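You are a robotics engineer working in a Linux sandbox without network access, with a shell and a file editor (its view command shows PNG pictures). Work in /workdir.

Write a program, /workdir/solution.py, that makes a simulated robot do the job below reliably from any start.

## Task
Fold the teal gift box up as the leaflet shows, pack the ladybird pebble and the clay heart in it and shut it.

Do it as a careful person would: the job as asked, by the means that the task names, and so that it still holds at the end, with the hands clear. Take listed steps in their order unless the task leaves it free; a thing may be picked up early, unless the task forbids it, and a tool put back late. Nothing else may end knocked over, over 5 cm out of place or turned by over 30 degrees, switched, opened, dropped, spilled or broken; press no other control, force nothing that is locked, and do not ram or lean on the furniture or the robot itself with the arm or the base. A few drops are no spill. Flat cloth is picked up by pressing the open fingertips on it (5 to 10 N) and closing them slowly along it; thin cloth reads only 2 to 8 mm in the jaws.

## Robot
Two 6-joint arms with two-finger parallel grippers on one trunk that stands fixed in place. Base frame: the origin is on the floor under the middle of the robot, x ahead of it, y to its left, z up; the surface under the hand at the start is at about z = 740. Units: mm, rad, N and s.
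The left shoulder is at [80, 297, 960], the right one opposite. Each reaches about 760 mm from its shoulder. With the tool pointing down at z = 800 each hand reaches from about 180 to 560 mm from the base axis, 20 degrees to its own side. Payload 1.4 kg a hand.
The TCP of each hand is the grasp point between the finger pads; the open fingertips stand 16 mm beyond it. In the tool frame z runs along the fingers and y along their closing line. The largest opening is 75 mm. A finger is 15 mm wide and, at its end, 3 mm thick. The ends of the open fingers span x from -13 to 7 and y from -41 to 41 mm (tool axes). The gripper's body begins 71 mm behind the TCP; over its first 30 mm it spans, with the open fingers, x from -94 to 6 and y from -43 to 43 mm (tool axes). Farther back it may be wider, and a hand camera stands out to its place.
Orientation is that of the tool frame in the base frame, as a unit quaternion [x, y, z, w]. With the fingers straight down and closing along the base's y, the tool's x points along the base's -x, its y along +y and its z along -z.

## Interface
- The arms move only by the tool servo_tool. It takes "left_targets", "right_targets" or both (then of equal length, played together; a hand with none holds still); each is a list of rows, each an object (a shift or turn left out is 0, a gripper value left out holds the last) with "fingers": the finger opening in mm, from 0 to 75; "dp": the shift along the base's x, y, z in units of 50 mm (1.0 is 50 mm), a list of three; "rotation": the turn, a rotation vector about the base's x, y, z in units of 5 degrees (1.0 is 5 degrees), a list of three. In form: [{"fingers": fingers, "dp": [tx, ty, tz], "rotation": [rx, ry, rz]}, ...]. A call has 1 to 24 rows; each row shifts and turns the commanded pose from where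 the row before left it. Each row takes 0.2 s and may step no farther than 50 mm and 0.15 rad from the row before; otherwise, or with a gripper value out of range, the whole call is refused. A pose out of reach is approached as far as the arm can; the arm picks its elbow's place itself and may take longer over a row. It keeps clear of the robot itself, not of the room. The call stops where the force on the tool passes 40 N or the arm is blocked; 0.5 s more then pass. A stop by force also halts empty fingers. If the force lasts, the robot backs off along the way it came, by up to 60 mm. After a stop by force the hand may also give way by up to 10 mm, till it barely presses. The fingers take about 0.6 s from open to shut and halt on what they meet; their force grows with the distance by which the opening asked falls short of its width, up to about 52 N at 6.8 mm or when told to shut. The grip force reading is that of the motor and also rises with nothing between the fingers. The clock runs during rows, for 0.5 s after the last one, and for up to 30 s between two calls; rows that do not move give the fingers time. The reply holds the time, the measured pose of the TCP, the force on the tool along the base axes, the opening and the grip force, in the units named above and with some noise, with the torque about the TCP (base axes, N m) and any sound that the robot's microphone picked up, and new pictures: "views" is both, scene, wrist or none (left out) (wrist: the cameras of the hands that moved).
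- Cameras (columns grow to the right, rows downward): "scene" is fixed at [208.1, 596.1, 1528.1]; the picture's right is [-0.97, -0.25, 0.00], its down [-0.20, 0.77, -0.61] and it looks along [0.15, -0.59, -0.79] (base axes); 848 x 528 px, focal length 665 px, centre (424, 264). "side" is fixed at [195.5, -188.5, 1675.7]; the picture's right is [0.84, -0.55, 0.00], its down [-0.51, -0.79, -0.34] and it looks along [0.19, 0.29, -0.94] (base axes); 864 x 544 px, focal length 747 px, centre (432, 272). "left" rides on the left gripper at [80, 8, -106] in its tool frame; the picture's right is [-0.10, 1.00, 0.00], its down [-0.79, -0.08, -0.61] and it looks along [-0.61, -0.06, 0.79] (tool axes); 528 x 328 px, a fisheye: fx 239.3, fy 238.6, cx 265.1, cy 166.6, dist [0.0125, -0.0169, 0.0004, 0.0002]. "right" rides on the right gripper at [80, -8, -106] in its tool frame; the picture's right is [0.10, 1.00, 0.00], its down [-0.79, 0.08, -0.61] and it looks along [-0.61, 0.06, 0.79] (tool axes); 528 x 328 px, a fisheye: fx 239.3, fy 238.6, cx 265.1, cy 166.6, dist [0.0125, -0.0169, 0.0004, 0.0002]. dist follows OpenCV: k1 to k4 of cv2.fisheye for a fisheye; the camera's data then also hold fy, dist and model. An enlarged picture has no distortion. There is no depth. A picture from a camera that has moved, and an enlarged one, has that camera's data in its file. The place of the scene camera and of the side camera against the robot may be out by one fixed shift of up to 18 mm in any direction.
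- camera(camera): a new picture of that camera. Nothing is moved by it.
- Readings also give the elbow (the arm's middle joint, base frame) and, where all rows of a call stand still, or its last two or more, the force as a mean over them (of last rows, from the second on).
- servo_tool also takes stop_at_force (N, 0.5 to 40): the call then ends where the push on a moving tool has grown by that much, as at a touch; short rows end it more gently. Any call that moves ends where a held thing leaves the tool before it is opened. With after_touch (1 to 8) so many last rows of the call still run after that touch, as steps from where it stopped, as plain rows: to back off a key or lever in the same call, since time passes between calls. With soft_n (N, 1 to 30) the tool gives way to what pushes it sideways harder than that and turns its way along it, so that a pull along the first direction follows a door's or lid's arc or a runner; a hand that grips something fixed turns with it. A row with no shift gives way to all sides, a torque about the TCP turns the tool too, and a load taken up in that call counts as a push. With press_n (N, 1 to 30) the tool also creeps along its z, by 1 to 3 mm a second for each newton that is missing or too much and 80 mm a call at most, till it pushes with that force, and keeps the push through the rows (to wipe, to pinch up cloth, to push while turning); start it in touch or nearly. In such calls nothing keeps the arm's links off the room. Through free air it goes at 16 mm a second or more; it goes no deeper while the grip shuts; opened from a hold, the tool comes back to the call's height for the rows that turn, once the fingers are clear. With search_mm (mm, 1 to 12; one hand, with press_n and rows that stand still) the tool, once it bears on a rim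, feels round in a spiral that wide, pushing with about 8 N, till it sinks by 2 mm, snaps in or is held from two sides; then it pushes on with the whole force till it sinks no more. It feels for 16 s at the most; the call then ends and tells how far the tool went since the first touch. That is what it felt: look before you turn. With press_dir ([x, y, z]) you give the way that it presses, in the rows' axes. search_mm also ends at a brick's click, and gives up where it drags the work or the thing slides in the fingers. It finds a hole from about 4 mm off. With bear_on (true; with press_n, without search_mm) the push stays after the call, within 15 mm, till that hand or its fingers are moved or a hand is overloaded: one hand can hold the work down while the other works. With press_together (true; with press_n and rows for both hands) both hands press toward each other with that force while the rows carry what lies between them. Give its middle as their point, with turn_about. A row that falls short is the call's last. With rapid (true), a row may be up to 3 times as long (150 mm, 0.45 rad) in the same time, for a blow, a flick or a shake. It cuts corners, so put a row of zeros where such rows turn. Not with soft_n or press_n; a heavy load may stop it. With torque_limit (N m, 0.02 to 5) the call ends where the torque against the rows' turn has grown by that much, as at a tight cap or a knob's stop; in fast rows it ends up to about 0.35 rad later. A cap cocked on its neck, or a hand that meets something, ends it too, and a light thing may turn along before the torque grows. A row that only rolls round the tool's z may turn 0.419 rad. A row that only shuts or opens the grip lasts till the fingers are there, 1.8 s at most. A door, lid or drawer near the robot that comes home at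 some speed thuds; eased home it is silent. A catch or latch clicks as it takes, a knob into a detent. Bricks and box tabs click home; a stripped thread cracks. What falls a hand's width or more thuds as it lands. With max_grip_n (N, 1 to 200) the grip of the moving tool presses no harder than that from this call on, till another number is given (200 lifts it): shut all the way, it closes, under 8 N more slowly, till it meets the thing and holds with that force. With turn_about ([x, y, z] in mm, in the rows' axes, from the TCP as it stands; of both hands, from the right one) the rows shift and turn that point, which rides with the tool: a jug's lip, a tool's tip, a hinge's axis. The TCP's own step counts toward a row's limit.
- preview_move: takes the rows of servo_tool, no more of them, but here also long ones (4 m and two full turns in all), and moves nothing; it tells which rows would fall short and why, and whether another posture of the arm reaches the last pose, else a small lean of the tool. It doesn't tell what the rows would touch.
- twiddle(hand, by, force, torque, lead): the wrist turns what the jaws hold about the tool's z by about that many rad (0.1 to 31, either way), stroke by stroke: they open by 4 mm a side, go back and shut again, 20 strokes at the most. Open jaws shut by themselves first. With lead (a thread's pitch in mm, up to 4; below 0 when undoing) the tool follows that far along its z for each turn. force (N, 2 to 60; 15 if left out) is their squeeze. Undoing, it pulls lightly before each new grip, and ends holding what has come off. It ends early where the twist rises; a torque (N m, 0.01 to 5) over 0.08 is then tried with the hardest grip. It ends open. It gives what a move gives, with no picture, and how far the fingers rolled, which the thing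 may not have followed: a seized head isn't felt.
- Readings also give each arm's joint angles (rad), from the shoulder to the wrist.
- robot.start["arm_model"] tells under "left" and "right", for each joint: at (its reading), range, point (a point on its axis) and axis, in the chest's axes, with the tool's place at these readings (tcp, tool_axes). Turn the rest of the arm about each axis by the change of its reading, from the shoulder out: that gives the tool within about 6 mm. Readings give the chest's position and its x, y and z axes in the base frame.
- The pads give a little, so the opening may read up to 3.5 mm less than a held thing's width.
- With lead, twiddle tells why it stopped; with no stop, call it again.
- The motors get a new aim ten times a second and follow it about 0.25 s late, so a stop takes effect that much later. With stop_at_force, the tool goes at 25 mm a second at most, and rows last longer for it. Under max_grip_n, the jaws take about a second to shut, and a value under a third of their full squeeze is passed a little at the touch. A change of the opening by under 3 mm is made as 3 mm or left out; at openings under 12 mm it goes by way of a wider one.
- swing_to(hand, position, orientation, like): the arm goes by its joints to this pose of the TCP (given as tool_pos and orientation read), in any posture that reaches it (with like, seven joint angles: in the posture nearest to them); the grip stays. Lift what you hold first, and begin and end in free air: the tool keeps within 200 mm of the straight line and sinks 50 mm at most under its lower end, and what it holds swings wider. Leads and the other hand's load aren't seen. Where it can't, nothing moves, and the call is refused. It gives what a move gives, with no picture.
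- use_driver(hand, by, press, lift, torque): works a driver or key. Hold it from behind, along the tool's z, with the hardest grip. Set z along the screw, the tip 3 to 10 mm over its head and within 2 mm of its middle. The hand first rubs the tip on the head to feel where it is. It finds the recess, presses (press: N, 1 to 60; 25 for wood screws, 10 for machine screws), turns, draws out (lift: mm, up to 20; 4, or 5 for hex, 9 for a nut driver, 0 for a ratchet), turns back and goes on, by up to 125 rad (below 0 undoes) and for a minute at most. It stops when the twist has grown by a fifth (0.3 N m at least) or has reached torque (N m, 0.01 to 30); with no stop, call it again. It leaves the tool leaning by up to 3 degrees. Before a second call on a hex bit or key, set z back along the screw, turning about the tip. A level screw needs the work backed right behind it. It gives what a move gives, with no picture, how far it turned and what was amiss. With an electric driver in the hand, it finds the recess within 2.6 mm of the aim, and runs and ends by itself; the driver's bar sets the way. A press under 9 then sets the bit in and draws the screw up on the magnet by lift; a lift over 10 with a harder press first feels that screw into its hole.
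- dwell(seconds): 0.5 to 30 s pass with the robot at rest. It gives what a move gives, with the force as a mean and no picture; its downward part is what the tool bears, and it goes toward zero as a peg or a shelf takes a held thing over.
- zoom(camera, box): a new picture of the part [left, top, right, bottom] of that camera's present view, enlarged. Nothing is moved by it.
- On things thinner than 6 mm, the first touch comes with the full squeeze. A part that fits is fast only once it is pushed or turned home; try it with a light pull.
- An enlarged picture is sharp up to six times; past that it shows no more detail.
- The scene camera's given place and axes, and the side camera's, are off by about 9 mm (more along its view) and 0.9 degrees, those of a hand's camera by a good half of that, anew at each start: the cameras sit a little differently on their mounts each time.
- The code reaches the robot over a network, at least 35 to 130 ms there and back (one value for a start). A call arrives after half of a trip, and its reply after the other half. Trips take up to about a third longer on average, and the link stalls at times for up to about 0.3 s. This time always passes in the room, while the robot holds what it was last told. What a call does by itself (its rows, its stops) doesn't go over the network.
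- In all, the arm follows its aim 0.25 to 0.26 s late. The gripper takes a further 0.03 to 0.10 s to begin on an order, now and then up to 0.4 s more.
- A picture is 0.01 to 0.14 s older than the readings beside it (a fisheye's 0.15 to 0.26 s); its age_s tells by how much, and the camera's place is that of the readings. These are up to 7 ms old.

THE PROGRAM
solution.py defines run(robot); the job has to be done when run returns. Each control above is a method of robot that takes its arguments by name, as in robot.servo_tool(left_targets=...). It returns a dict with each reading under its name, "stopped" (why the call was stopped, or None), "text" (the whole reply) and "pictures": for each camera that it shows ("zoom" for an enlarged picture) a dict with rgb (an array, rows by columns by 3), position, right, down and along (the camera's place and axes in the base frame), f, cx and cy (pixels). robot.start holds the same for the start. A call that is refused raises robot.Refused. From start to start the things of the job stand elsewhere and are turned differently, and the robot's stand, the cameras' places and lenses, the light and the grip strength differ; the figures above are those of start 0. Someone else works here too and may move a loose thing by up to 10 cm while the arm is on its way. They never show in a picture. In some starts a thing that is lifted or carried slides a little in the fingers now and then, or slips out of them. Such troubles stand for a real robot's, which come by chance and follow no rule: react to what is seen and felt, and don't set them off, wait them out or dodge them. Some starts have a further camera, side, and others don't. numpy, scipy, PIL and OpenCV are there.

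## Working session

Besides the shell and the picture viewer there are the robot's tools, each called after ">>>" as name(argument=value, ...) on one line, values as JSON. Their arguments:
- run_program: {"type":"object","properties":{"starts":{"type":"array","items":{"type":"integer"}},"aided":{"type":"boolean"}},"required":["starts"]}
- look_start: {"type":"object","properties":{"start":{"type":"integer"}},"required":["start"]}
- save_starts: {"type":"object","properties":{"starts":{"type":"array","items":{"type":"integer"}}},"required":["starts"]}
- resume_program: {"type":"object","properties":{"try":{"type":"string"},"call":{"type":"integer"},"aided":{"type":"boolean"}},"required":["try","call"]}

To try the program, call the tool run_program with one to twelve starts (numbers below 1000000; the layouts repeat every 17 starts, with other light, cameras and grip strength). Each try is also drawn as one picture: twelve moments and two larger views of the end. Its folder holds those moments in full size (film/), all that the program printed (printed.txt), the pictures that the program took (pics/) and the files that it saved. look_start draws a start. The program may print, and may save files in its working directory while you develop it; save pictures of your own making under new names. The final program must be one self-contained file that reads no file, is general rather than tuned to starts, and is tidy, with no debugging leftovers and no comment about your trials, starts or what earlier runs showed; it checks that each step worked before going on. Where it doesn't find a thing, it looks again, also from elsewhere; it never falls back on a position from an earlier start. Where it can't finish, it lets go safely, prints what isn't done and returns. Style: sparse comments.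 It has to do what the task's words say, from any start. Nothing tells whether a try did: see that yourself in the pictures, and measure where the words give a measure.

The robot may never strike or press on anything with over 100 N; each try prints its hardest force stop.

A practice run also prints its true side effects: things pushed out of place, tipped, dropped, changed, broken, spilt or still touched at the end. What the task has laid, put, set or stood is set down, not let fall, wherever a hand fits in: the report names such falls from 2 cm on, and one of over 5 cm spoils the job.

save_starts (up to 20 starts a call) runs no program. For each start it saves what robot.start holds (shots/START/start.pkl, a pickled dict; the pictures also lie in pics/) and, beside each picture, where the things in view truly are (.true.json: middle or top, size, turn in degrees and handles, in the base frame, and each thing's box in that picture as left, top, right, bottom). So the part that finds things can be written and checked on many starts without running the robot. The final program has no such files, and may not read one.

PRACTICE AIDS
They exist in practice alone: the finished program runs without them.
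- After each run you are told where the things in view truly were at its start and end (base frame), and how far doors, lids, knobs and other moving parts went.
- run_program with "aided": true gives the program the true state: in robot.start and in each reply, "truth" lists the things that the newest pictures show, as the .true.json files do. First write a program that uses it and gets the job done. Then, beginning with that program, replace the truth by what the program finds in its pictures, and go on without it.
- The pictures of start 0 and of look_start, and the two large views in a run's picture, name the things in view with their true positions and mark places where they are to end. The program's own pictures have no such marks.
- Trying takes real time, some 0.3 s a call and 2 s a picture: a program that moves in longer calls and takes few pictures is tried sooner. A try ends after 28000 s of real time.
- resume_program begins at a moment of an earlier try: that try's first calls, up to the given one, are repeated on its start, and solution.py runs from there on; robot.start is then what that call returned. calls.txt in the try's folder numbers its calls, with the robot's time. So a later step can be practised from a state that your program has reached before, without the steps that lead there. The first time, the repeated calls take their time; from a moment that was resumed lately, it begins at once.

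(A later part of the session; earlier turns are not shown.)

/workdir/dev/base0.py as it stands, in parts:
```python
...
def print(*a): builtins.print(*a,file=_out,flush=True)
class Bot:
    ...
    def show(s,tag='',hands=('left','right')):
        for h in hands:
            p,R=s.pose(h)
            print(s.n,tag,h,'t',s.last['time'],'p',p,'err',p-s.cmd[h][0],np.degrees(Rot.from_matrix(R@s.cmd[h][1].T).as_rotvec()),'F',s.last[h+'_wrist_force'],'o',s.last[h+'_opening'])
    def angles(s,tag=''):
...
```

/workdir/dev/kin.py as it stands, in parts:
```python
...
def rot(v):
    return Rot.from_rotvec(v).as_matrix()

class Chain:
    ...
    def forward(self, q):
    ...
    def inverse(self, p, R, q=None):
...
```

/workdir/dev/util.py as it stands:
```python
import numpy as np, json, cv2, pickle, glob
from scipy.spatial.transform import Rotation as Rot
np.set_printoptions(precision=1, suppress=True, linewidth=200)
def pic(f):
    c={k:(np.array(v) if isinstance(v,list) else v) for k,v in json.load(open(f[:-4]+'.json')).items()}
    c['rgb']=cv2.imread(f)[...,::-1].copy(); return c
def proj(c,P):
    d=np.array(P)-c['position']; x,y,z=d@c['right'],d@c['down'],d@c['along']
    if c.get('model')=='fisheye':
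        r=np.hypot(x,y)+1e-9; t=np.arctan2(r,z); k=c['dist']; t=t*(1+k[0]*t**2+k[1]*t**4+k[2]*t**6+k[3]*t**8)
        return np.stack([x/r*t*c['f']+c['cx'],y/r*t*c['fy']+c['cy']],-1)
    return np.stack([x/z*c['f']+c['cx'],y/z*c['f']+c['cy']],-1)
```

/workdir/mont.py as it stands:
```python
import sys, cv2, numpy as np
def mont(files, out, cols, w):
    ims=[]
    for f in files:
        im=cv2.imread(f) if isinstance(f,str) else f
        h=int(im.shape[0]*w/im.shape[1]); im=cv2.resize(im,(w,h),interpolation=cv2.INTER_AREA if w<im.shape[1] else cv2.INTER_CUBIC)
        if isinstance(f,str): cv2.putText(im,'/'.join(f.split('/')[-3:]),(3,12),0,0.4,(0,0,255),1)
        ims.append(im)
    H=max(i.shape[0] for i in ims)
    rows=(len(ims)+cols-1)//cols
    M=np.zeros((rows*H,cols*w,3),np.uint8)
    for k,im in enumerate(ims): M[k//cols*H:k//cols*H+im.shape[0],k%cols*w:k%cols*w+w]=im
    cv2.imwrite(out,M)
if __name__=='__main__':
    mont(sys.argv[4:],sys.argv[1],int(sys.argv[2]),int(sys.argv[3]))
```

>>> run_program(starts=[7,15], aided=true)

```text
start 7: the program ran to its end; ended at 137 s after 47 calls; force stops 0; side effects: none; picture: runs/004_start7/film.png
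truly, at the start (base frame, mm): teal gift box middle [364.0, -8.0, 741.0], turned -98.0 degrees; ladybird pebble middle [286.0, 249.0, 751.0], turned -126.0 degrees; teal gift box inside top [368.0, -8.0, 743.0], turned -98.0 degrees; clay heart middle [290.0, -398.0, 748.0], turned -104.0 degrees; teal gift box right inner wall middle [340.0, -187.0, 741.0], turned to -0.0 degrees (shut 90.0, open 0.0); teal gift box right wall top middle [345.0, -154.0, 741.0], turned to -0.0 degrees (shut 90.0, open 0.0); teal gift box right outer wall middle [349.0, -121.0, 741.0], turned to -0.0 degrees (shut 90.0, open 0.0); teal gift box right back ear middle [428.0, -118.0, 741.0], turned to 0.0 degrees (shut 90.0, open 0.0); teal gift box right lid wing middle [507.0, -122.0, 741.0], turned to 0.0 degrees (shut 90.0, open 0.0); teal gift box right front ear middle [273.0, -98.0, 741.0], turned to -0.0 degrees (shut 90.0, open 0.0); teal gift box left front ear middle [300.0, 103.0, 741.0], turned to -0.0 degrees (shut 90.0, open 0.0); teal gift box front wall middle [286.0, 3.0, 741.0], turned to 0.0 degrees (shut 90.0, open 0.0); teal gift box back wall middle [443.0, -18.0, 741.0], turned to -0.0 degrees (shut 90.0, open 0.0); teal gift box left outer wall middle [379.0, 105.0, 741.0], turned to -0.0 degrees (shut 90.0, open 0.0); teal gift box left wall top middle [384.0, 139.0, 741.0], turned to -0.0 degrees (shut 90.0, open 0.0); teal gift box lid middle [520.0, -28.0, 741.0], turned to -0.0 degrees (shut 90.0, open 0.0)
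truly, at the end (base frame, mm): teal gift box middle [364.0, -8.0, 741.0], turned -98.0 degrees; ladybird pebble middle [286.0, 249.0, 751.0], turned -126.0 degrees; teal gift box inside top [368.0, -8.0, 743.0], turned -98.0 degrees; clay heart middle [290.0, -398.0, 748.0], turned -104.0 degrees; white one-by-four window frame middle [322.0, -493.0, 761.0], turned 93.0 degrees; black one-by-two brick middle [318.0, -574.0, 752.0], turned -88.0 degrees; orange three-by-eight building plate middle [399.0, -525.0, 745.0], turned 89.0 degrees; pink two-by-three brick middle [474.0, -485.0, 752.0], turned -88.0 degrees; teal gift box right inner wall middle [340.0, -187.0, 741.0], turned to -0.0 degrees (shut 90.0, open 0.0); pink two-by-three brick middle [473.0, -563.0, 752.0], turned 89.0 degrees; teal gift box right wall top middle [345.0, -154.0, 741.0], turned to -0.0 degrees (shut 90.0, open 0.0); teal gift box left inner wall middle [388.0, 172.0, 741.0], turned to -0.0 degrees (shut 90.0, open 0.0); light blue two-by-four brick middle [537.0, -494.0, 752.0], turned -87.0 degrees; teal gift box right outer wall middle [349.0, -121.0, 741.0], turned to -0.0 degrees (shut 90.0, open 0.0); teal gift box left wall top middle [384.0, 139.0, 741.0], turned to -0.0 degrees (shut 90.0, open 0.0); teal gift box right front ear middle [273.0, -98.0, 741.0], turned to -0.0 degrees (shut 90.0, open 0.0)
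truly, parts that move: teal gift box right inner wall turns from 90 (shut) to 0 (open) degrees: -0 at the start, -0 to -0 on the way, -0 at the end; teal gift box right wall top turns from 90 (shut) to 0 (open) degrees: -0 at the start, -0 to -0 on the way, -0 at the end; teal gift box right outer wall turns from 90 (shut) to 0 (open) degrees: -0 at the start, -0 to -0 on the way, -0 at the end; teal gift box right back ear turns from 90 (shut) to 0 (open) degrees: 0 at the start, 0 to 0 on the way, 0 at the end; teal gift box right lid wing turns from 90 (shut) to 0 (open) degrees: 0 at the start, 0 to 0 on the way, 0 at the end; teal gift box right front ear turns from 90 (shut) to 0 (open) degrees: -0 at the start, -0 to -0 on the way, -0 at the end; teal gift box left front ear turns from 90 (shut) to 0 (open) degrees: -0 at the start, -0 to -0 on the way, -0 at the end; teal gift box front wall turns from 90 (shut) to 0 (open) degrees: 0 at the start, 0 to 0 on the way, 0 at the end

start 15: the program ran to its end; ended at 139 s after 48 calls; force stops 0; side effects: none; picture: runs/004_start15/film.png
truly, at the start (base frame, mm): teal gift box middle [329.0, -65.0, 741.0], turned -66.0 degrees; ladybird pebble middle [378.0, 255.0, 751.0], turned -70.0 degrees; teal gift box inside top [333.0, -63.0, 743.0], turned -66.0 degrees; clay heart middle [424.0, -325.0, 748.0], turned -148.0 degrees; teal gift box right front ear middle [300.0, -189.0, 741.0], turned to -0.0 degrees (shut 90.0, open 0.0); teal gift box left back ear middle [359.0, 60.0, 741.0], turned to 0.0 degrees (shut 90.0, open 0.0); teal gift box left wall top middle [268.0, 70.0, 741.0], turned to -0.0 degrees (shut 90.0, open 0.0); teal gift box left inner wall middle [255.0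, 100.0, 741.0], turned to -0.0 degrees (shut 90.0, open 0.0); teal gift box left outer wall middle [282.0, 39.0, 741.0], turned to -0.0 degrees (shut 90.0, open 0.0); teal gift box right wall top middle [390.0, -199.0, 741.0], turned to -0.0 degrees (shut 90.0, open 0.0); teal gift box right outer wall middle [376.0, -168.0, 741.0], turned to -0.0 degrees (shut 90.0, open 0.0); teal gift box right inner wall middle [403.0, -229.0, 741.0], turned to -0.0 degrees (shut 90.0, open 0.0); teal gift box left lid wing middle [434.0, 86.0, 741.0], turned to 0.0 degrees (shut 90.0, open 0.0); teal gift box front wall middle [257.0, -97.0, 741.0], turned to 0.0 degrees (shut 90.0, open 0.0); teal gift box left front ear middle [216.0, -4.0, 741.0], turned to -0.0 degrees (shut 90.0, open 0.0); teal gift box back wall middle [402.0, -32.0, 741.0], turned to -0.0 degrees (shut 90.0, open 0.0)
truly, at the end (base frame, mm): teal gift box middle [329.0, -65.0, 741.0], turned -66.0 degrees; ladybird pebble middle [378.0, 255.0, 751.0], turned -70.0 degrees; teal gift box inside top [333.0, -63.0, 743.0], turned -66.0 degrees; clay heart middle [424.0, -325.0, 748.0], turned -148.0 degrees; white one-by-four window frame middle [322.0, -493.0, 761.0], turned 93.0 degrees; black one-by-two brick middle [318.0, -574.0, 752.0], turned -88.0 degrees; orange three-by-eight building plate middle [399.0, -525.0, 745.0], turned 89.0 degrees; pink two-by-three brick middle [474.0, -485.0, 752.0], turned -88.0 degrees; teal gift box right front ear middle [300.0, -189.0, 741.0], turned to -0.0 degrees (shut 90.0, open 0.0); teal gift box right inner wall middle [403.0, -229.0, 741.0], turned to -0.0 degrees (shut 90.0, open 0.0); pink two-by-three brick middle [473.0, -563.0, 752.0], turned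 89.0 degrees; teal gift box right wall top middle [390.0, -199.0, 741.0], turned to -0.0 degrees (shut 90.0, open 0.0); teal gift box right outer wall middle [376.0, -168.0, 741.0], turned to -0.0 degrees (shut 90.0, open 0.0); light blue two-by-four brick middle [537.0, -494.0, 752.0], turned -87.0 degrees; teal gift box left inner wall middle [255.0, 100.0, 741.0], turned to -0.0 degrees (shut 90.0, open 0.0); teal gift box front wall middle [257.0, -97.0, 741.0], turned to 0.0 degrees (shut 90.0, open 0.0)
truly, parts that move: teal gift box right front ear turns from 90 (shut) to 0 (open) degrees: -0 at the start, -0 to -0 on the way, -0 at the end; teal gift box left back ear turns from 90 (shut) to 0 (open) degrees: 0 at the start, 0 to 0 on the way, 0 at the end; teal gift box left wall top turns from 90 (shut) to 0 (open) degrees: -0 at the start, -0 to -0 on the way, -0 at the end; teal gift box left inner wall turns from 90 (shut) to 0 (open) degrees: -0 at the start, -0 to -0 on the way, -0 at the end; teal gift box left outer wall turns from 90 (shut) to 0 (open) degrees: -0 at the start, -0 to -0 on the way, -0 at the end; teal gift box right wall top turns from 90 (shut) to 0 (open) degrees: -0 at the start, -0 to -0 on the way, -0 at the end; teal gift box right outer wall turns from 90 (shut) to 0 (open) degrees: -0 at the start, -0 to -0 on the way, -0 at the end; teal gift box right inner wall turns from 90 (shut) to 0 (open) degrees: -0 at the start, -0 to -0 on the way, -0 at the end
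```

```bash
cd /workdir; cat runs/004*/out.txt; python3 mont.py v/m.png 3 528 $(ls runs/004*/pics/*.png | sed -n '5~7p')
```

```text
  stopped: stopped in row 4 (left hand): the arm was blocked (arm near the robot's body); the commanded pose is now the measured one
```

View /workdir/v/m.png

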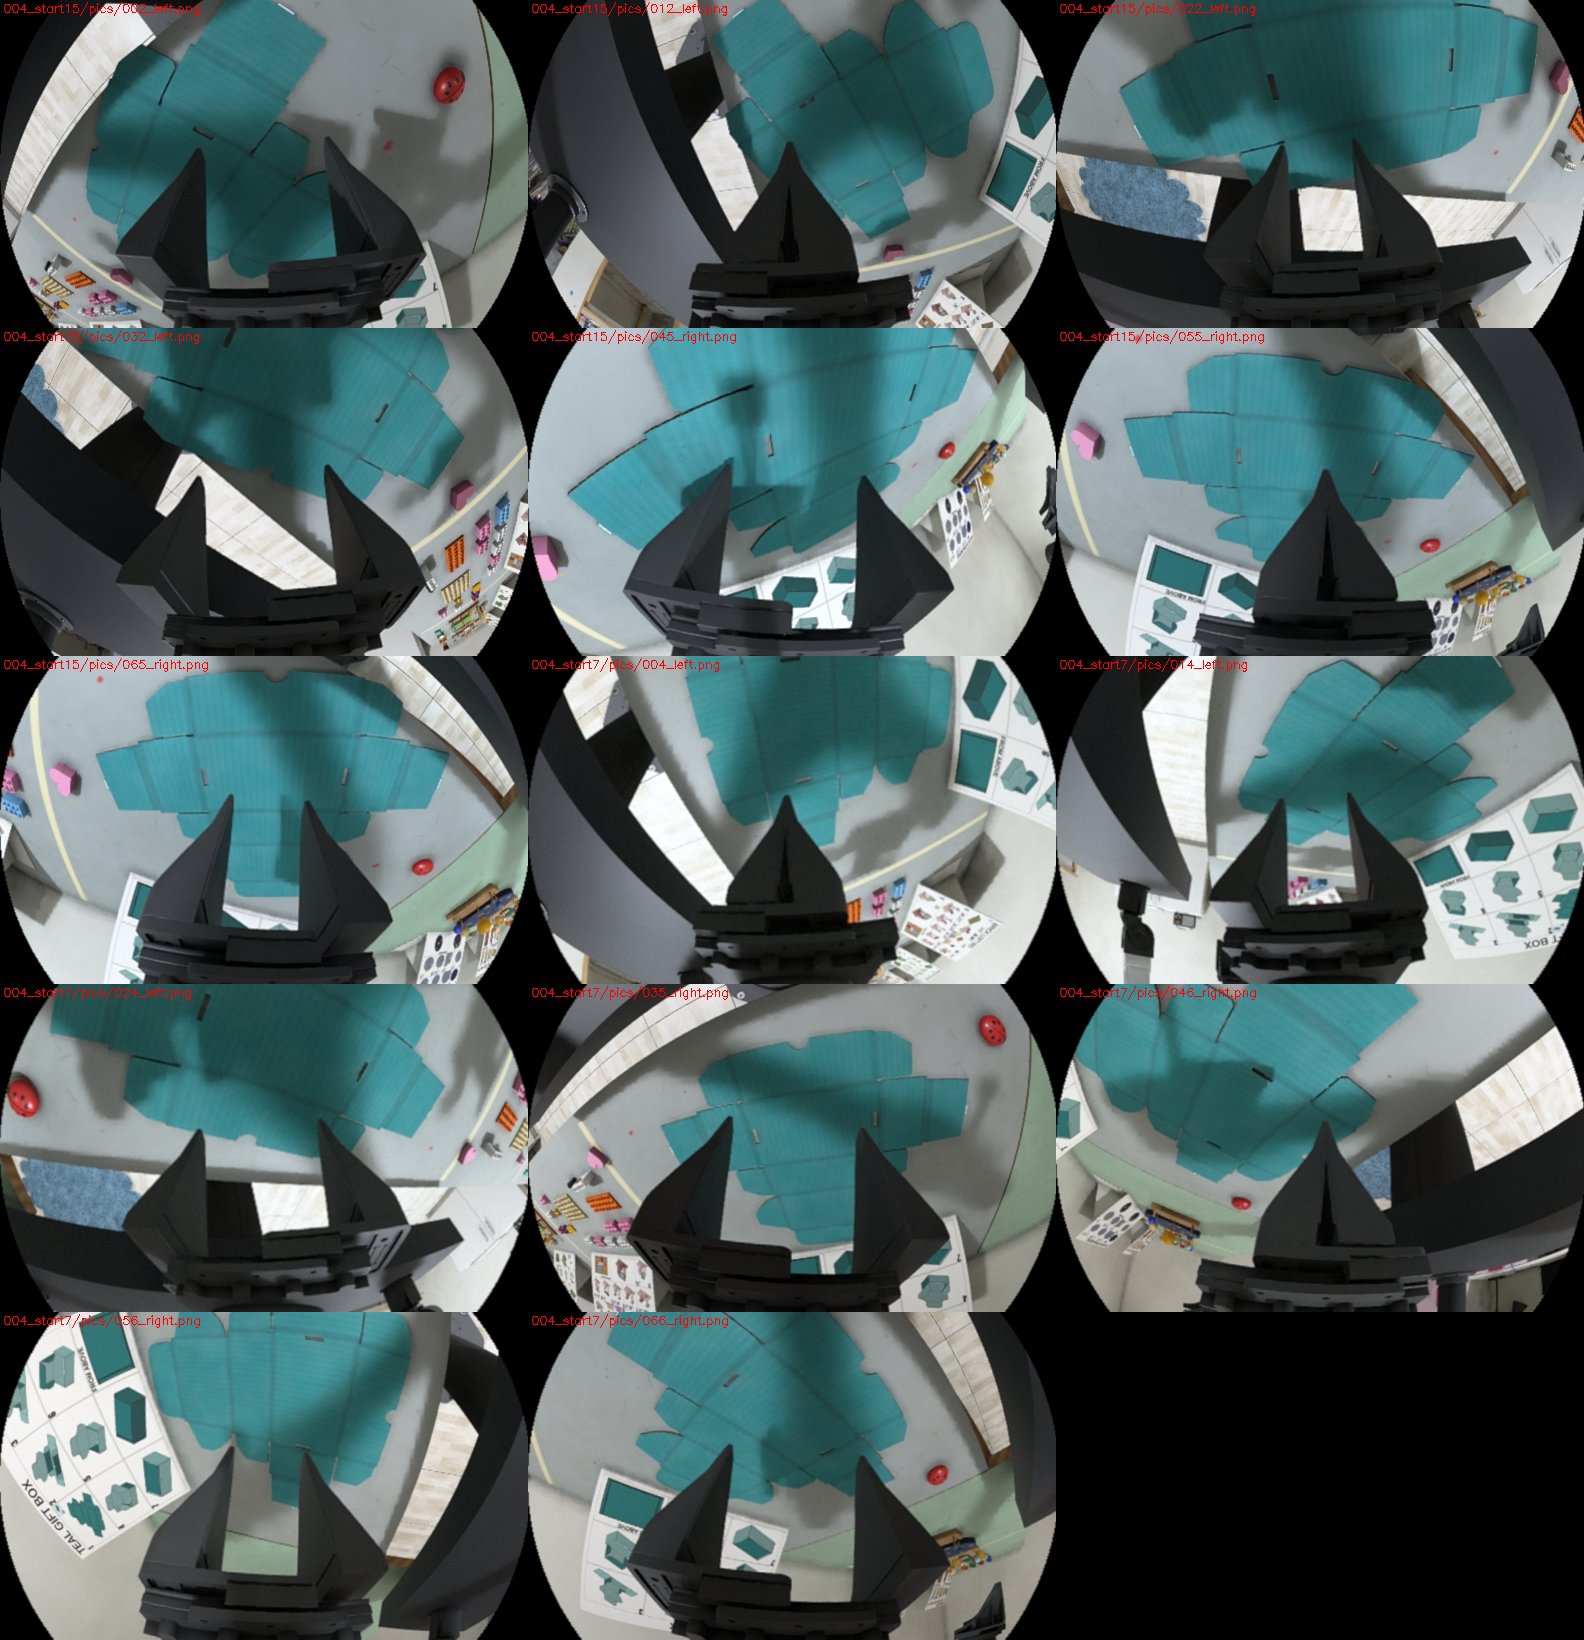

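```bash
cd /workdir; cat > dev/track0.py <<'E'
from util import *
from kin import *
from scipy import ndimage as ndi
def arc(c,r,a0,a1,n): return [(c[0]+r*np.cos(a),c[1]+r*np.sin(a)) for a in np.radians(np.linspace(a0,a1,n))]
# chains of the right half, card on the left of the direction of travel
CH=[[(11,-110),(80.3,-110)],[(81,-108.2),(100,-106.5),(125,-91.5),(125,-56)],[(127,-50.6),(145,-50.6)],[(146,-46.5),(210.7,-43.8),(210.7,-11)],[(210.7,11),(210.7,43.8),(146,46.5)],[(145,50.6),(127,50.6)],
[(125,56),(125,91.5),(100,106.5)],[(92,119.5),(101,126),(113,138),(124.3,153),(124.3,181),(74,199)],[(67.5,208),(67.5,240)],[(47,261),(0,261)],[(74.7,-10),(74.7,10)],[(79.5,10),(79.5,-10)]]
def samples(step=3):
    P,N,I=[],[],[]; k=0
    for ch in CH:
        for a,b in zip(ch,ch[1:]):
            a,b=np.array(a),np.array(b); L=np.linalg.norm(b-a); t=(b-a)/L
            for s in np.arange(2,L-1.5,step):
                for m in (1,-1):
                    P.append([*((a+t*s)*[m,1]),0]); N.append([t[1]*m,-t[0],0]); I.append(k)
            k+=1
    return np.array(P),np.array(N),np.array(I)
SP,SN,SI=samples()
def teal(rgb):
    f=rgb.astype('f4'); return cv2.GaussianBlur((f[...,1]+f[...,2])/2-f[...,0],(0,0),.7)
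def samp(im,uv): return ndi.map_coordinates(im,[uv[...,1],uv[...,0]],order=1,mode='nearest')
def match(c,T,V,P,N,rng):
    uv=proj(c,P); t=proj(c,P+np.cross(N,[0,0,1]))-uv; n=np.stack([t[:,1],-t[:,0]],1); n/=np.linalg.norm(n,axis=1)[:,None]
    n*=np.sign(np.sum(n*(proj(c,P+N)-uv),1))[:,None]
    s=np.arange(-rng-3,rng+3.01,.5); L=uv[:,None]+s[None,:,None]*n[:,None]
    pr=samp(T,L); g=(pr[:,4:-8]-pr[:,8:-4]); k=np.clip(g.argmax(1),1,g.shape[1]-2); i=np.arange(len(P))
    a,b,d=g[i,k-1],g[i,k],g[i,k+1]; off=s[k+6]+.5*np.clip(.5*(a-d)/np.minimum(a-2*b+d,-1e-6),-1,1)
    q=uv+n*off[:,None]; h,w=T.shape
    ok=(b>10)&(q[:,0]>4)&(q[:,0]<w-5)&(q[:,1]>4)&(q[:,1]<h-5)&(samp(V,q+4*n)>.7*samp(V,q-3*n))&(b>=a)&(b>=d)
    return ok,q,n
def moved(c,x):
    R=rot(x[3:]); d=dict(c); d['position']=c['position']+x[:3]
    for k in ('right','down','along'): d[k]=R@c[k]
    return d
def fitcam(c,P,N,rngs=(25,18,12,8,5,3,2,2)):
    T=teal(c['rgb']); V=cv2.GaussianBlur(c['rgb'].astype('f4').mean(2),(0,0),1)
    for rng in rngs:
        ok,q,n=match(c,T,V,P,N,rng)
        for it in range(3):
            f=lambda x:np.sum((proj(moved(c,x),P[ok])-q[ok])*n[ok],1)
            r=f(np.zeros(6)); J=np.stack([(f(e*1e-4)-r)/1e-4 for e in np.eye(6)],1)
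            w=1/(1+(r/(rng*.25))**2); H=(J.T*w)@J+np.diag([.01]*3+[100]*3)
            c=moved(c,-np.linalg.solve(H,(J.T*w)@r))
    return c,ok,q,n,r,H
E
cat > t4.py <<'E'
import sys; sys.path.insert(0,'dev')
from track0 import *
import collections
res=collections.defaultdict(list)
for st in (7,15):
    start,shots=pickle.load(open(f'runs/004_start{st}/cal.pkl','rb'))
    b=start['truth'][0]; Rb=rot([0,0,np.radians(b['yaw'])]); P=SP@Rb.T+[*b['centre'][:2],742.7]; N=SN@Rb.T
    out=[]
    for h,cmd,r in shots:
        c0=r['pictures'][h]; c,ok,q,n,e,H=fitcam(c0,P,N)
        A=lambda c:np.stack([c['right'],c['down'],c['along']],1)
        if st==7: print(h,ok.sum(),np.median(np.abs(e)).round(2),c['position']-c0['position'],np.degrees(Rot.from_matrix(A(c)@A(c0).T).as_rotvec()))
        sc=np.sum((proj(c,P+N)-proj(c,P))*n,1)[ok]
        for i,v in zip(SI[ok],-e/sc): res[i].append(v)
        out.append((h,cmd,r,c,ok,q,n,np.median(np.abs(e))))
    pickle.dump((start,out),open(f'v/fit{st}.pkl','wb'))
print({int(k):round(float(np.median(v)),2) for k,v in sorted(res.items())})
E
time python3 t4.py
```

```text
left 300 0.15 [-2.6  6.1  8.1] [ 0.6 -1.5 -1.7]
left 236 0.1 [0.8 4.8 9.2] [ 0.2 -1.5 -1.4]
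left 300 0.12 [ 5.6 -0.  11.8] [ 0.4 -1.3 -1.8]
left 241 0.16 [ 4.4  3.  10.9] [-0.  -1.5 -1.1]
left 328 0.11 [-3.8  7.   7.6] [ 0.8 -1.5 -1.4]
left 256 0.12 [-0.2  6.   9.4] [ 0.3 -1.7 -1.5]
left 288 0.11 [ 5.4 -1.4 10.7] [-0.2 -1.3 -1.8]
left 322 0.12 [ 4.8  3.6 10.8] [-0.1 -1.4 -1.5]
left 330 0.1 [0.  8.9 5.8] [ 0.8 -2.  -1.2]
left 257 0.18 [-6.6  8.3  4. ] [ 1.1 -1.6 -1. ]
left 348 0.19 [-7.7  5.7  6.6] [ 1.3 -1.3 -1.5]
left 336 0.12 [-3.8  6.7  6.1] [ 0.7 -1.5 -1.4]
left 262 0.12 [-9.1  1.7  6.5] [ 1.2 -1.1 -1.8]
left 351 0.17 [-5.1  7.3  5.6] [ 1.2 -1.5 -1.5]
left 259 0.11 [ 7.  -1.9 10.9] [ 0.  -1.2 -1.6]
left 221 0.17 [ 5.9 -1.8 11.1] [-0.1 -1.2 -1.4]
left 291 0.09 [ 2.4  2.5 11.6] [ 0.3 -1.4 -1.8]
left 420 0.15 [-8.8  7.   5.5] [ 1.4 -1.4 -1.2]
left 230 0.14 [1.5 3.6 8.9] [ 0.3 -1.4 -1.7]
left 334 0.13 [-3.   6.4  7.6] [ 1.  -1.5 -1.6]
left 290 0.13 [-4.3 10.4  4. ] [ 0.9 -1.8 -1. ]
left 364 0.12 [4.5 6.8 9.5] [ 0.3 -1.8 -1.5]
right 349 0.15 [16.  -1.4 -0.5] [-1.1  2.4 -5.7]
right 342 0.12 [14.2 -2.6 -0.2] [-0.7  3.3 -4.8]
right 292 0.15 [-0.7 -4.  -5.8] [ 1.4  2.6 -4.7]
right 242 0.09 [4.9 0.2 5.2] [ 0.9  4.6 -4.3]
right 174 0.14 [ 16.9 -12.   -0.9] [ 0.1  2.8 -5.8]
right 298 0.11 [13.6 -2.7  1.6] [ 0.   2.9 -5.6]
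right 315 0.1 [ 4.3 -2.   0.2] [-0.1  3.2 -5. ]
right 266 0.15 [-7.3 -9.3 -8.3] [ 0.6  4.  -4.9]
right 259 0.16 [ -2.4 -13.3 -11.6] [ 0.5  3.8 -4.8]
right 348 0.14 [3.3 0.2 1.1] [-0.2  3.  -4.9]
right 320 0.11 [15.5 -2.9 -0.2] [-0.8  2.4 -5.4]
right 271 0.14 [3.6 1.6 6.4] [ 1.1  4.4 -4.7]
right 231 0.15 [ -3.1 -13.6  -8.3] [-0.   3.  -5.7]
right 274 0.17 [ -6.  -12.7  -9. ] [ 0.4  3.6 -5.2]
right 272 0.12 [ 0.8 -6.3 -7.2] [ 0.9  2.7 -4.5]
right 279 0.11 [-1.6 -3.3 -2. ] [ 0.2  2.8 -5.2]
right 341 0.13 [ 7.6 -0.3  0.5] [-0.3  2.5 -5.5]
right 328 0.13 [ -5.4  -3.9 -10. ] [ 2.   4.4 -3.4]
right 231 0.13 [ -2.   -9.8 -10.2] [ 0.5  3.6 -4.5]
right 299 0.14 [ -6.4 -10.7 -10.4] [ 1.   5.3 -4.1]
right 203 0.17 [ -1.  -15.7 -11. ] [-0.1  3.5 -5.1]
right 329 0.16 [ 2.4 -1.3 -0.7] [ 0.5  3.4 -4.2]
{0: 0.03, 1: -0.08, 2: 0.32, 3: 0.0, 4: -0.1, 5: -0.24, 6: -0.08, 7: 0.05, 8: -0.15, 9: -0.13, 10: 0.11, 11: 0.7, 12: -0.09, 13: -0.03, 14: -0.31, 15: -0.06, 16: -0.24, 17: 0.05, 18: -0.04, 19: -0.61, 20: -0.27}
real	0m2.282s
user	0m2.311s
sys	0m0.148s
```

```bash
cd /workdir; cat > t5.py <<'E'
import sys; sys.path.insert(0,'dev')
from track0 import *
from scipy.optimize import least_squares
np.set_printoptions(precision=2)
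A=lambda c:Rot.from_matrix(np.stack([c['right'],c['down'],c['along']],1)).as_matrix()
for st in (7,15):
  start,out=pickle.load(open(f'v/fit{st}.pkl','rb'))
  for hand in ('left','right'):
    ch=Chain(start['arm_model'][hand],np.array([0,0,960.]))
    rows=[];Y=[];fk=[]
    for h,cmd,r,c,ok,q_,n,med in out:
        if h!=hand or med>.25 or ok.sum()<150: continue
        c0=r['pictures'][h]; p=np.array(r[h+'_tool_pos']); R=Rot.from_quat(r[h+'_orientation']).as_matrix(); q=np.array(r[h+'_joint angles'])[[0,1,3,4,5,6]]
        tp,tR,pts,ax=ch.forward(q); fk.append(tp-p)
        qc,_=ch.inverse(*cmd,q)
        D=A(c)@A(c0).T; y=np.r_[c['position']+D@(p-c0['position'])-p,Rot.from_matrix(D).as_rotvec()*150]
        J=np.c_[np.cross(ax,p-pts),150*ax].T*np.pi/180
        cam=np.block([[R,np.cross(R.T,p-c0['position']).T*np.pi/180],[np.zeros((3,3)),150*R*np.pi/180]])
        base=np.block([[np.eye(3),np.cross(np.eye(3),p-pts[0]).T*np.pi/180],[np.zeros((3,3)),150*np.eye(3)*np.pi/180]])
        ms=[(1.47,(pts[1]+pts[2])/2,1),(.98,(pts[2]+pts[3])/2,2),(.47,pts[4],3),(.4,pts[5],4),(.6,p+R@[-44,0,-95],5)]
        tau=np.array([sum(ax[j]@np.cross(x-pts[j],[0,0,-9.81e-3*m]) for m,x,l in ms if l>=j) for j in range(6)])
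        rows.append(dict(j=J,cam=cam,base=base,box=base[:,[0,1,5]],g=(J*tau)[:,1:5],sg=(J*np.tanh(tau/.1))[:,3:5],bl=J*np.tanh((qc-q)/.001),gain=J*(q-[0,0,1.5,1,1.57,0])));Y.append(y)
    Y=np.array(Y); print(st,hand,len(Y),'fk',np.std(fk,0),np.mean(fk,0),'raw',Y.mean(0),Y.std(0))
    for keys in (['j','cam'],['j','cam','box'],['j','cam','box','g'],['j','cam','box','g','bl'],['j','cam','box','g','sg'],['j','cam','box','g','sg','bl'],['j','cam','base','g'],['j','cam','box','g','gain'],['j','cam','box','g','gain','bl','sg']):
        M=np.vstack([np.hstack([r[k] for k in keys]) for r in rows]); x=np.linalg.solve(M.T@M+.01*np.eye(M.shape[1]),M.T@Y.ravel()); e=(Y.ravel()-M@x).reshape(-1,6)
        print('  ',keys,e.std(0))
        if keys[-1] in('bl','sg') and len(keys)>5: print('       ',x)
E
python3 t5.py
```

```text
7 left 22 fk [0.24 0.28 0.35] [ 0.01 -0.   -0.02] raw [ 0.    4.65  8.53  1.49 -3.83 -3.86] [4.89 2.87 1.68 1.27 0.54 0.62]
   ['j', 'cam'] [0.84 0.88 0.85 0.28 0.17 0.43]
   ['j', 'cam', 'box'] [0.79 0.83 0.88 0.27 0.18 0.44]
   ['j', 'cam', 'box', 'g'] [0.67 0.71 0.87 0.26 0.19 0.44]
   ['j', 'cam', 'box', 'g', 'bl'] [0.61 0.55 0.74 0.24 0.18 0.35]
   ['j', 'cam', 'box', 'g', 'sg'] [0.65 0.73 0.87 0.24 0.19 0.43]
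   ['j', 'cam', 'box', 'g', 'sg', 'bl'] [0.61 0.55 0.74 0.24 0.18 0.35]
        [ 0.15 -1.06  0.71 -0.91  0.97 -1.51  5.52  1.51 -9.44 -0.45 -0.31 -0.17  0.78 -1.01 -0.15  0.08 -0.01  0.49  0.46  0.04  0.   -0.22 -0.1  -0.04  0.   -0.03 -0.04]
   ['j', 'cam', 'base', 'g'] [0.57 0.64 0.48 0.34 0.22 0.38]
   ['j', 'cam', 'box', 'g', 'gain'] [0.7  0.64 0.8  0.27 0.19 0.37]
   ['j', 'cam', 'box', 'g', 'gain', 'bl', 'sg'] [0.58 0.48 0.69 0.26 0.17 0.29]
        [  0.34  -0.59   0.25  -0.94   0.95  -1.66   5.45   1.31 -10.24  -0.48  -0.3   -0.32  -0.3    0.17  -0.34   0.07  -0.01   0.59   2.79  -0.47  -0.03   0.19   0.39   1.35  -0.08  -0.21  -0.1   -0.05
  -0.    -0.03  -0.02   0.11   0.06]
7 right 22 fk [0.28 0.22 0.27] [-0.08  0.02  0.11] raw [  2.22  -7.73  -4.24   0.8    8.83 -12.86] [3.88 2.58 2.7  1.9  2.01 1.53]
   ['j', 'cam'] [0.92 1.7  0.79 0.42 0.51 0.55]
   ['j', 'cam', 'box'] [0.68 0.63 0.79 0.34 0.34 0.48]
   ['j', 'cam', 'box', 'g'] [0.54 0.57 0.79 0.3  0.28 0.49]
   ['j', 'cam', 'box', 'g', 'bl'] [0.45 0.36 0.75 0.27 0.23 0.27]
   ['j', 'cam', 'box', 'g', 'sg'] [0.52 0.57 0.78 0.26 0.23 0.5 ]
   ['j', 'cam', 'box', 'g', 'sg', 'bl'] [0.44 0.34 0.75 0.26 0.2  0.27]
        [-0.62  0.13 -0.1   1.45 -1.81  2.93 -3.46  1.8   3.35  0.44 -0.33  1.28  6.63 -2.33 -0.62  0.    0.05  0.34 -0.59  0.45  0.04 -0.14 -0.03 -0.02 -0.01 -0.11 -0.04]
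   ['j', 'cam', 'base', 'g'] [0.5  0.51 0.33 0.29 0.25 0.45]
   ['j', 'cam', 'box', 'g', 'gain'] [0.53 0.55 0.75 0.3  0.28 0.48]
   ['j', 'cam', 'box', 'g', 'gain', 'bl', 'sg'] [0.4  0.36 0.72 0.27 0.19 0.28]
        [-0.61 -1.06  0.7   1.61 -1.8   2.86 -3.35  1.92  3.6   0.42 -0.34  1.35  6.22 -2.65 -0.61  0.24 -0.18  0.98 -0.72 -0.04 -1.53  0.3   0.76 -0.07  0.   -0.14 -0.03 -0.03 -0.03 -0.12 -0.05  0.32  0.02]
15 left 22 fk [0.26 0.17 0.25] [-0.03  0.16 -0.12] raw [ 6.7   9.3  -3.46  8.11 -0.39 -4.44] [2.71 2.15 2.52 1.37 1.48 0.49]
   ['j', 'cam'] [1.5  2.59 1.9  0.61 0.67 0.6 ]
   ['j', 'cam', 'box'] [1.31 1.15 1.71 0.68 0.31 0.62]
   ['j', 'cam', 'box', 'g'] [1.21 1.04 1.72 0.61 0.38 0.6 ]
   ['j', 'cam', 'box', 'g', 'bl'] [0.9  0.74 1.44 0.49 0.41 0.58]
   ['j', 'cam', 'box', 'g', 'sg'] [1.13 1.06 1.74 0.51 0.39 0.6 ]
   ['j', 'cam', 'box', 'g', 'sg', 'bl'] [0.83 0.7  1.46 0.42 0.43 0.58]
        [ 0.17 -0.28  0.41 -0.46  1.34 -1.7   2.51 -0.39 -1.27 -0.43 -0.09  0.04  9.93 -0.71 -0.17  0.11 -0.09  0.04 -2.53  2.53  0.5  -0.18 -0.17  0.03 -0.06  0.02 -0.04]
   ['j', 'cam', 'base', 'g'] [0.88 0.65 0.57 0.41 0.33 0.32]
   ['j', 'cam', 'box', 'g', 'gain'] [1.24 1.   1.67 0.59 0.38 0.57]
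   ['j', 'cam', 'box', 'g', 'gain', 'bl', 'sg'] [0.8  0.69 1.42 0.43 0.45 0.55]
        [ 0.29 -0.24  0.84 -0.88  1.32 -1.69  2.41 -0.19 -2.26 -0.45 -0.07  0.09  9.45  0.05 -0.29  0.15 -0.22  0.46 -0.85 -0.26 -0.34  0.15  0.69  0.94 -0.12 -0.18 -0.17  0.03 -0.07  0.02  0.01  2.77  0.5 ]
15 right 22 fk [0.32 0.26 0.3 ] [-0.03  0.08 -0.02] raw [-0.92  3.34 -4.33  5.11 -1.8  -5.33] [2.87 2.94 2.42 0.73 1.31 0.99]
   ['j', 'cam'] [0.91 1.17 1.51 0.63 0.48 0.44]
   ['j', 'cam', 'box'] [0.54 0.78 0.88 0.58 0.36 0.45]
   ['j', 'cam', 'box', 'g'] [0.42 0.71 0.8  0.53 0.32 0.46]
   ['j', 'cam', 'box', 'g', 'bl'] [0.5  0.69 0.74 0.5  0.31 0.4 ]
   ['j', 'cam', 'box', 'g', 'sg'] [0.43 0.66 0.77 0.49 0.34 0.46]
   ['j', 'cam', 'box', 'g', 'sg', 'bl'] [0.49 0.64 0.7  0.46 0.33 0.41]
        [-0.4  -0.88  0.26 -2.18 -1.09  0.38 -3.58  0.7   5.95  0.12 -0.08  1.07 -6.72 -1.31 -0.4   0.05  0.08  0.17 -1.43  0.27  0.23 -0.03 -0.04 -0.07 -0.01  0.02 -0.05]
   ['j', 'cam', 'base', 'g'] [0.38 0.63 0.44 0.33 0.25 0.37]
   ['j', 'cam', 'box', 'g', 'gain'] [0.47 0.64 0.75 0.53 0.29 0.44]
   ['j', 'cam', 'box', 'g', 'gain', 'bl', 'sg'] [0.5  0.61 0.65 0.46 0.31 0.35]
        [-0.28 -1.11  0.54 -2.16 -1.12  0.46 -3.74  0.66  5.91  0.15 -0.08  1.05 -7.67 -2.23 -0.28  0.17 -0.04  0.32  3.12 -0.33 -1.18 -0.09  0.02  2.38  0.13 -0.01 -0.03 -0.06  0.    0.03 -0.11  0.25  0.27]
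```

```bash
cd /workdir; python3 - <<'E'
s=open('t5.py').read()
s=s.replace("rows.append(dict(j=J,","u=lambda v:v/np.linalg.norm(v)\n        ln=np.stack([np.r_[v,0,0,0] for v in (u(pts[2]-pts[1]),u(pts[3]-pts[2]),u(pts[4]-pts[3]),ax[1],np.cross(ax[0],ax[1]))],1)\n        rows.append(dict(ln=ln,j=J,")
s=s[:s.index("    for keys in")]+'''    for keys in (['j','cam','base'],['j','cam','box','ln'],['j','cam','base','ln'],['j','cam','base','bl'],['j','cam','base','g','bl'],['j','cam','base','ln','g','bl']):
        M=np.vstack([np.hstack([r[k] for k in keys]) for r in rows]); x=np.linalg.solve(M.T@M+.01*np.eye(M.shape[1]),M.T@Y.ravel()); e=(Y.ravel()-M@x).reshape(-1,6)
        print('  ',keys,e.std(0))
        if len(keys)>5:
            i=0
            for k in keys: n=rows[0][k].shape[1]; print('     ',k,x[i:i+n],end=''); i+=n
            print()
'''
open('t5.py','w').write(s)
E
python3 t5.py
```

```text
7 left 22 fk [0.24 0.28 0.35] [ 0.01 -0.   -0.02] raw [ 0.    4.65  8.53  1.49 -3.83 -3.86] [4.89 2.87 1.68 1.27 0.54 0.62]
   ['j', 'cam', 'base'] [0.67 0.75 0.59 0.36 0.21 0.37]
   ['j', 'cam', 'box', 'ln'] [0.83 0.61 0.72 0.26 0.18 0.42]
   ['j', 'cam', 'base', 'ln'] [0.63 0.61 0.38 0.27 0.16 0.36]
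   ['j', 'cam', 'base', 'bl'] [0.54 0.65 0.54 0.31 0.21 0.33]
   ['j', 'cam', 'base', 'g', 'bl'] [0.48 0.53 0.36 0.29 0.18 0.33]
   ['j', 'cam', 'base', 'ln', 'g', 'bl'] [0.47 0.51 0.3  0.21 0.13 0.32]
      j [ 0.15 -0.17  0.11 -0.39  0.53 -1.7 ]      cam [  5.47   1.44 -10.4   -0.45  -0.3   -0.43]      base [ 2.83 -1.11 -3.18  0.1  -0.61 -0.15]      ln [ 0.94  1.29 -0.5  -0.91 -4.51]      g [ 0.05 -0.03  0.31  0.82]      bl [-0.18 -0.07 -0.04  0.03 -0.02 -0.04]
7 right 22 fk [0.28 0.22 0.27] [-0.08  0.02  0.11] raw [  2.22  -7.73  -4.24   0.8    8.83 -12.86] [3.88 2.58 2.7  1.9  2.01 1.53]
   ['j', 'cam', 'base'] [0.58 0.62 0.47 0.34 0.3  0.43]
   ['j', 'cam', 'box', 'ln'] [0.63 0.56 0.76 0.33 0.33 0.5 ]
   ['j', 'cam', 'base', 'ln'] [0.51 0.53 0.28 0.33 0.3  0.43]
   ['j', 'cam', 'base', 'bl'] [0.36 0.37 0.36 0.29 0.22 0.21]
   ['j', 'cam', 'base', 'g', 'bl'] [0.3  0.21 0.23 0.23 0.17 0.23]
   ['j', 'cam', 'base', 'ln', 'g', 'bl'] [0.28 0.2  0.21 0.23 0.16 0.23]
      j [-0.65 -0.4  -0.05  2.23 -2.3   3.07]      cam [-3.49  1.41  2.63  0.38 -0.35  1.21]      base [ 7.78 -2.16 -2.78 -0.3  -0.54 -0.65]      ln [0.78 1.49 0.13 0.39 2.01]      g [ 0.06  0.02  0.39 -0.22]      bl [-0.15 -0.04 -0.02 -0.04 -0.12 -0.07]
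15 left 22 fk [0.26 0.17 0.25] [-0.03  0.16 -0.12] raw [ 6.7   9.3  -3.46  8.11 -0.39 -4.44] [2.71 2.15 2.52 1.37 1.48 0.49]
   ['j', 'cam', 'base'] [0.97 0.68 0.59 0.49 0.32 0.32]
   ['j', 'cam', 'box', 'ln'] [1.32 0.72 1.65 0.63 0.37 0.61]
   ['j', 'cam', 'base', 'ln'] [0.9  0.63 0.57 0.45 0.35 0.31]
   ['j', 'cam', 'base', 'bl'] [0.83 0.62 0.53 0.42 0.29 0.23]
   ['j', 'cam', 'base', 'g', 'bl'] [0.79 0.59 0.48 0.34 0.3  0.22]
   ['j', 'cam', 'base', 'ln', 'g', 'bl'] [0.77 0.58 0.47 0.34 0.28 0.22]
      j [ 0.11  1.11  0.15  2.07  0.28 -0.98]      cam [ 2.27  1.21 -1.06 -0.36 -0.22  0.65]      base [12.73  0.07 -2.85  0.01 -1.53 -0.11]      ln [ 0.94  0.16 -0.41 -1.46 -0.8 ]      g [ 0.04 -0.08  0.59  0.72]      bl [-0.1  -0.07 -0.01  0.01 -0.02 -0.07]
15 right 22 fk [0.32 0.26 0.3 ] [-0.03  0.08 -0.02] raw [-0.92  3.34 -4.33  5.11 -1.8  -5.33] [2.87 2.94 2.42 0.73 1.31 0.99]
   ['j', 'cam', 'base'] [0.47 0.76 0.49 0.38 0.38 0.37]
   ['j', 'cam', 'box', 'ln'] [0.57 0.59 0.78 0.57 0.35 0.46]
   ['j', 'cam', 'base', 'ln'] [0.43 0.59 0.4  0.39 0.31 0.37]
   ['j', 'cam', 'base', 'bl'] [0.48 0.66 0.46 0.37 0.37 0.3 ]
   ['j', 'cam', 'base', 'g', 'bl'] [0.42 0.55 0.42 0.33 0.23 0.29]
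   ['j', 'cam', 'base', 'ln', 'g', 'bl'] [0.43 0.53 0.37 0.32 0.2  0.3 ]
      j [-0.38  0.22  0.04 -1.91 -1.69  1.01]      cam [-3.76 -0.56  5.77  0.15 -0.13  0.57]      base [-5.08 -1.43  0.41 -0.14 -0.91 -0.38]      ln [-0.47  0.22  0.89 -0.    3.34]      g [0.03 0.02 0.51 0.51]      bl [-0.07 -0.02  0.01  0.03  0.   -0.05]
```

```bash
cd /workdir
cat > t6.py <<'E'
import sys; sys.path.insert(0,'dev')
from track0 import *
from scipy.optimize import least_squares
np.set_printoptions(precision=2)
A=lambda c:Rot.from_matrix(np.stack([c['right'],c['down'],c['along']],1)).as_matrix()
ims=[];SAVE={}
for st in (7,15):
  start,out=pickle.load(open(f'v/fit{st}.pkl','rb'))
  for hand in ('left','right'):
    ch=Chain(start['arm_model'][hand],np.array([0,0,960.]))
    D=[];mounts=[];V=[]
    for h,cmd,r,c,ok,q_,n,med in out:
        if h!=hand or med>.25 or ok.sum()<150: continue
        c0=r['pictures'][h]; p=np.array(r[h+'_tool_pos']); R=Rot.from_quat(r[h+'_orientation']).as_matrix(); q=np.array(r[h+'_joint angles'])[[0,1,3,4,5,6]]
        q,_=ch.inverse(p,R,q); tp,tR,pts,ax=ch.forward(q)
        ms=[(1.47,(pts[1]+pts[2])/2,1),(.98,(pts[2]+pts[3])/2,2),(.47,pts[4],3),(.4,pts[5],4),(.6,p+R@[-44,0,-95],5)]
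        tau=np.array([sum(ax[j]@np.cross(x-pts[j],[0,0,-9.81e-3*m]) for m,x,l in ms if l>=j) for j in range(6)])
        qc,_=ch.inverse(*cmd,q)
        q=q+np.radians(tau*[0,.05,.02,.45,.5,0]-np.tanh((qc-q)/.001)*[.12,.04,0,0,.04,.05])
        mounts.append(np.r_[R.T@(c0['position']-p),Rot.from_matrix(R.T@A(c0)).as_rotvec()]); D.append((q,c['position'],A(c)))
        if r[h+'_opening']>70: V.append(c0['rgb'].max(2)); o=r[h+'_opening']
    m=np.mean(mounts,0)
    def f(x):
        e=[]
        for q,cp,cR in D:
            p,R,_,_=ch.forward(q+x[:6]); B=rot(x[9:12]); p=ch.point[0]+B@(p-ch.point[0])+x[6:9]; R=B@R
            P=p+R@(m[:3]+x[12:15]); C=R@rot(x[15:18])@rot(m[3:])
            e+=[*(P+200*C[:,2]-cp-200*cR[:,2])/.5,*Rot.from_matrix(C@cR.T).as_rotvec()/.002]
        return np.r_[e,x/np.r_[[.01]*3,[.03]*3,[5]*3,[.012]*3,[5]*3,[.007]*3]]
    s=least_squares(f,np.zeros(18),x_scale='jac'); x=s.x
    print(st,hand,o,m[:3],np.degrees(x[:6]),x[6:9],np.degrees(x[9:12]),x[12:15],np.degrees(x[15:]),s.fun[:-18].reshape(-1,6).std(0))
    C=rot(x[15:18])@rot(m[3:]); c=dict(c0,position=m[:3]+x[12:15],right=C[:,0],down=C[:,1],along=C[:,2])
    Vm=np.sort(V,0)[-2]; SAVE[st,hand]=(c,Vm)
    k=5; Y,Z=np.meshgrid(np.arange(-75,75,1/k),np.arange(25,-75,-1/k))
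    uv=proj(c,np.stack([0*Y+6.5,Y,Z],-1)).astype('f4'); im=cv2.cvtColor(np.clip(cv2.remap(Vm,uv[...,0],uv[...,1],cv2.INTER_CUBIC)*1.6,0,255).astype('u1'),8)
    for y in range(-70,75,10): cv2.line(im,((y+75)*k,0),((y+75)*k,2000),(0,200,255),1); cv2.putText(im,str(y),((y+75)*k,12),0,.4,(0,0,255))
    for z in range(-70,25,10): cv2.line(im,(0,(25-z)*k),(2000,(25-z)*k),(0,200,255),1); cv2.putText(im,str(z),(0,(25-z)*k),0,.4,(0,0,255))
    ims.append(im)
cv2.imwrite('v/m.png',np.vstack([np.hstack(ims[:2]),np.hstack(ims[2:])])); pickle.dump(SAVE,open('v/fing.pkl','wb'))
E
python3 t6.py
```

```text
7 left 75.0 [  78.16    8.88 -105.65] [ 0.16 -0.46  0.43 -0.69  0.54 -1.19] [ 1.26 -0.42 -0.71] [ 0.07 -0.63 -0.23] [ 5.72  2.35 -8.98] [-0.46 -0.28  0.04] [1.26 1.11 0.96 0.96 0.51 1.26]
7 right 75.0 [  80.04   -7.09 -106.04] [-0.55 -0.33  0.09  2.13 -2.26  3.95] [ 7.72 -1.82 -2.54] [-0.15 -0.58 -0.79] [-3.54 -0.3   3.41] [ 0.34 -0.38  0.22] [0.72 0.53 0.59 0.8  0.67 0.76]
15 left 75.1 [  78.25    8.89 -105.59] [ 0.14  0.72  0.12  1.87  0.3  -1.43] [12.51 -0.84 -1.92] [ 0.09 -1.46 -0.21] [ 2.33 -0.11 -1.61] [-0.39 -0.22  0.08] [1.82 1.24 1.25 1.19 1.09 0.63]
15 right 75.1 [  79.97   -7.03 -106.06] [-0.35 -0.01  0.3  -1.89 -1.6   1.4 ] [-6.91 -1.83 -0.14] [-0.01 -1.   -0.5 ] [-3.44 -1.38  7.08] [ 0.1  -0.17  0.1 ] [1.08 1.24 0.77 1.24 0.9  1.26]
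```

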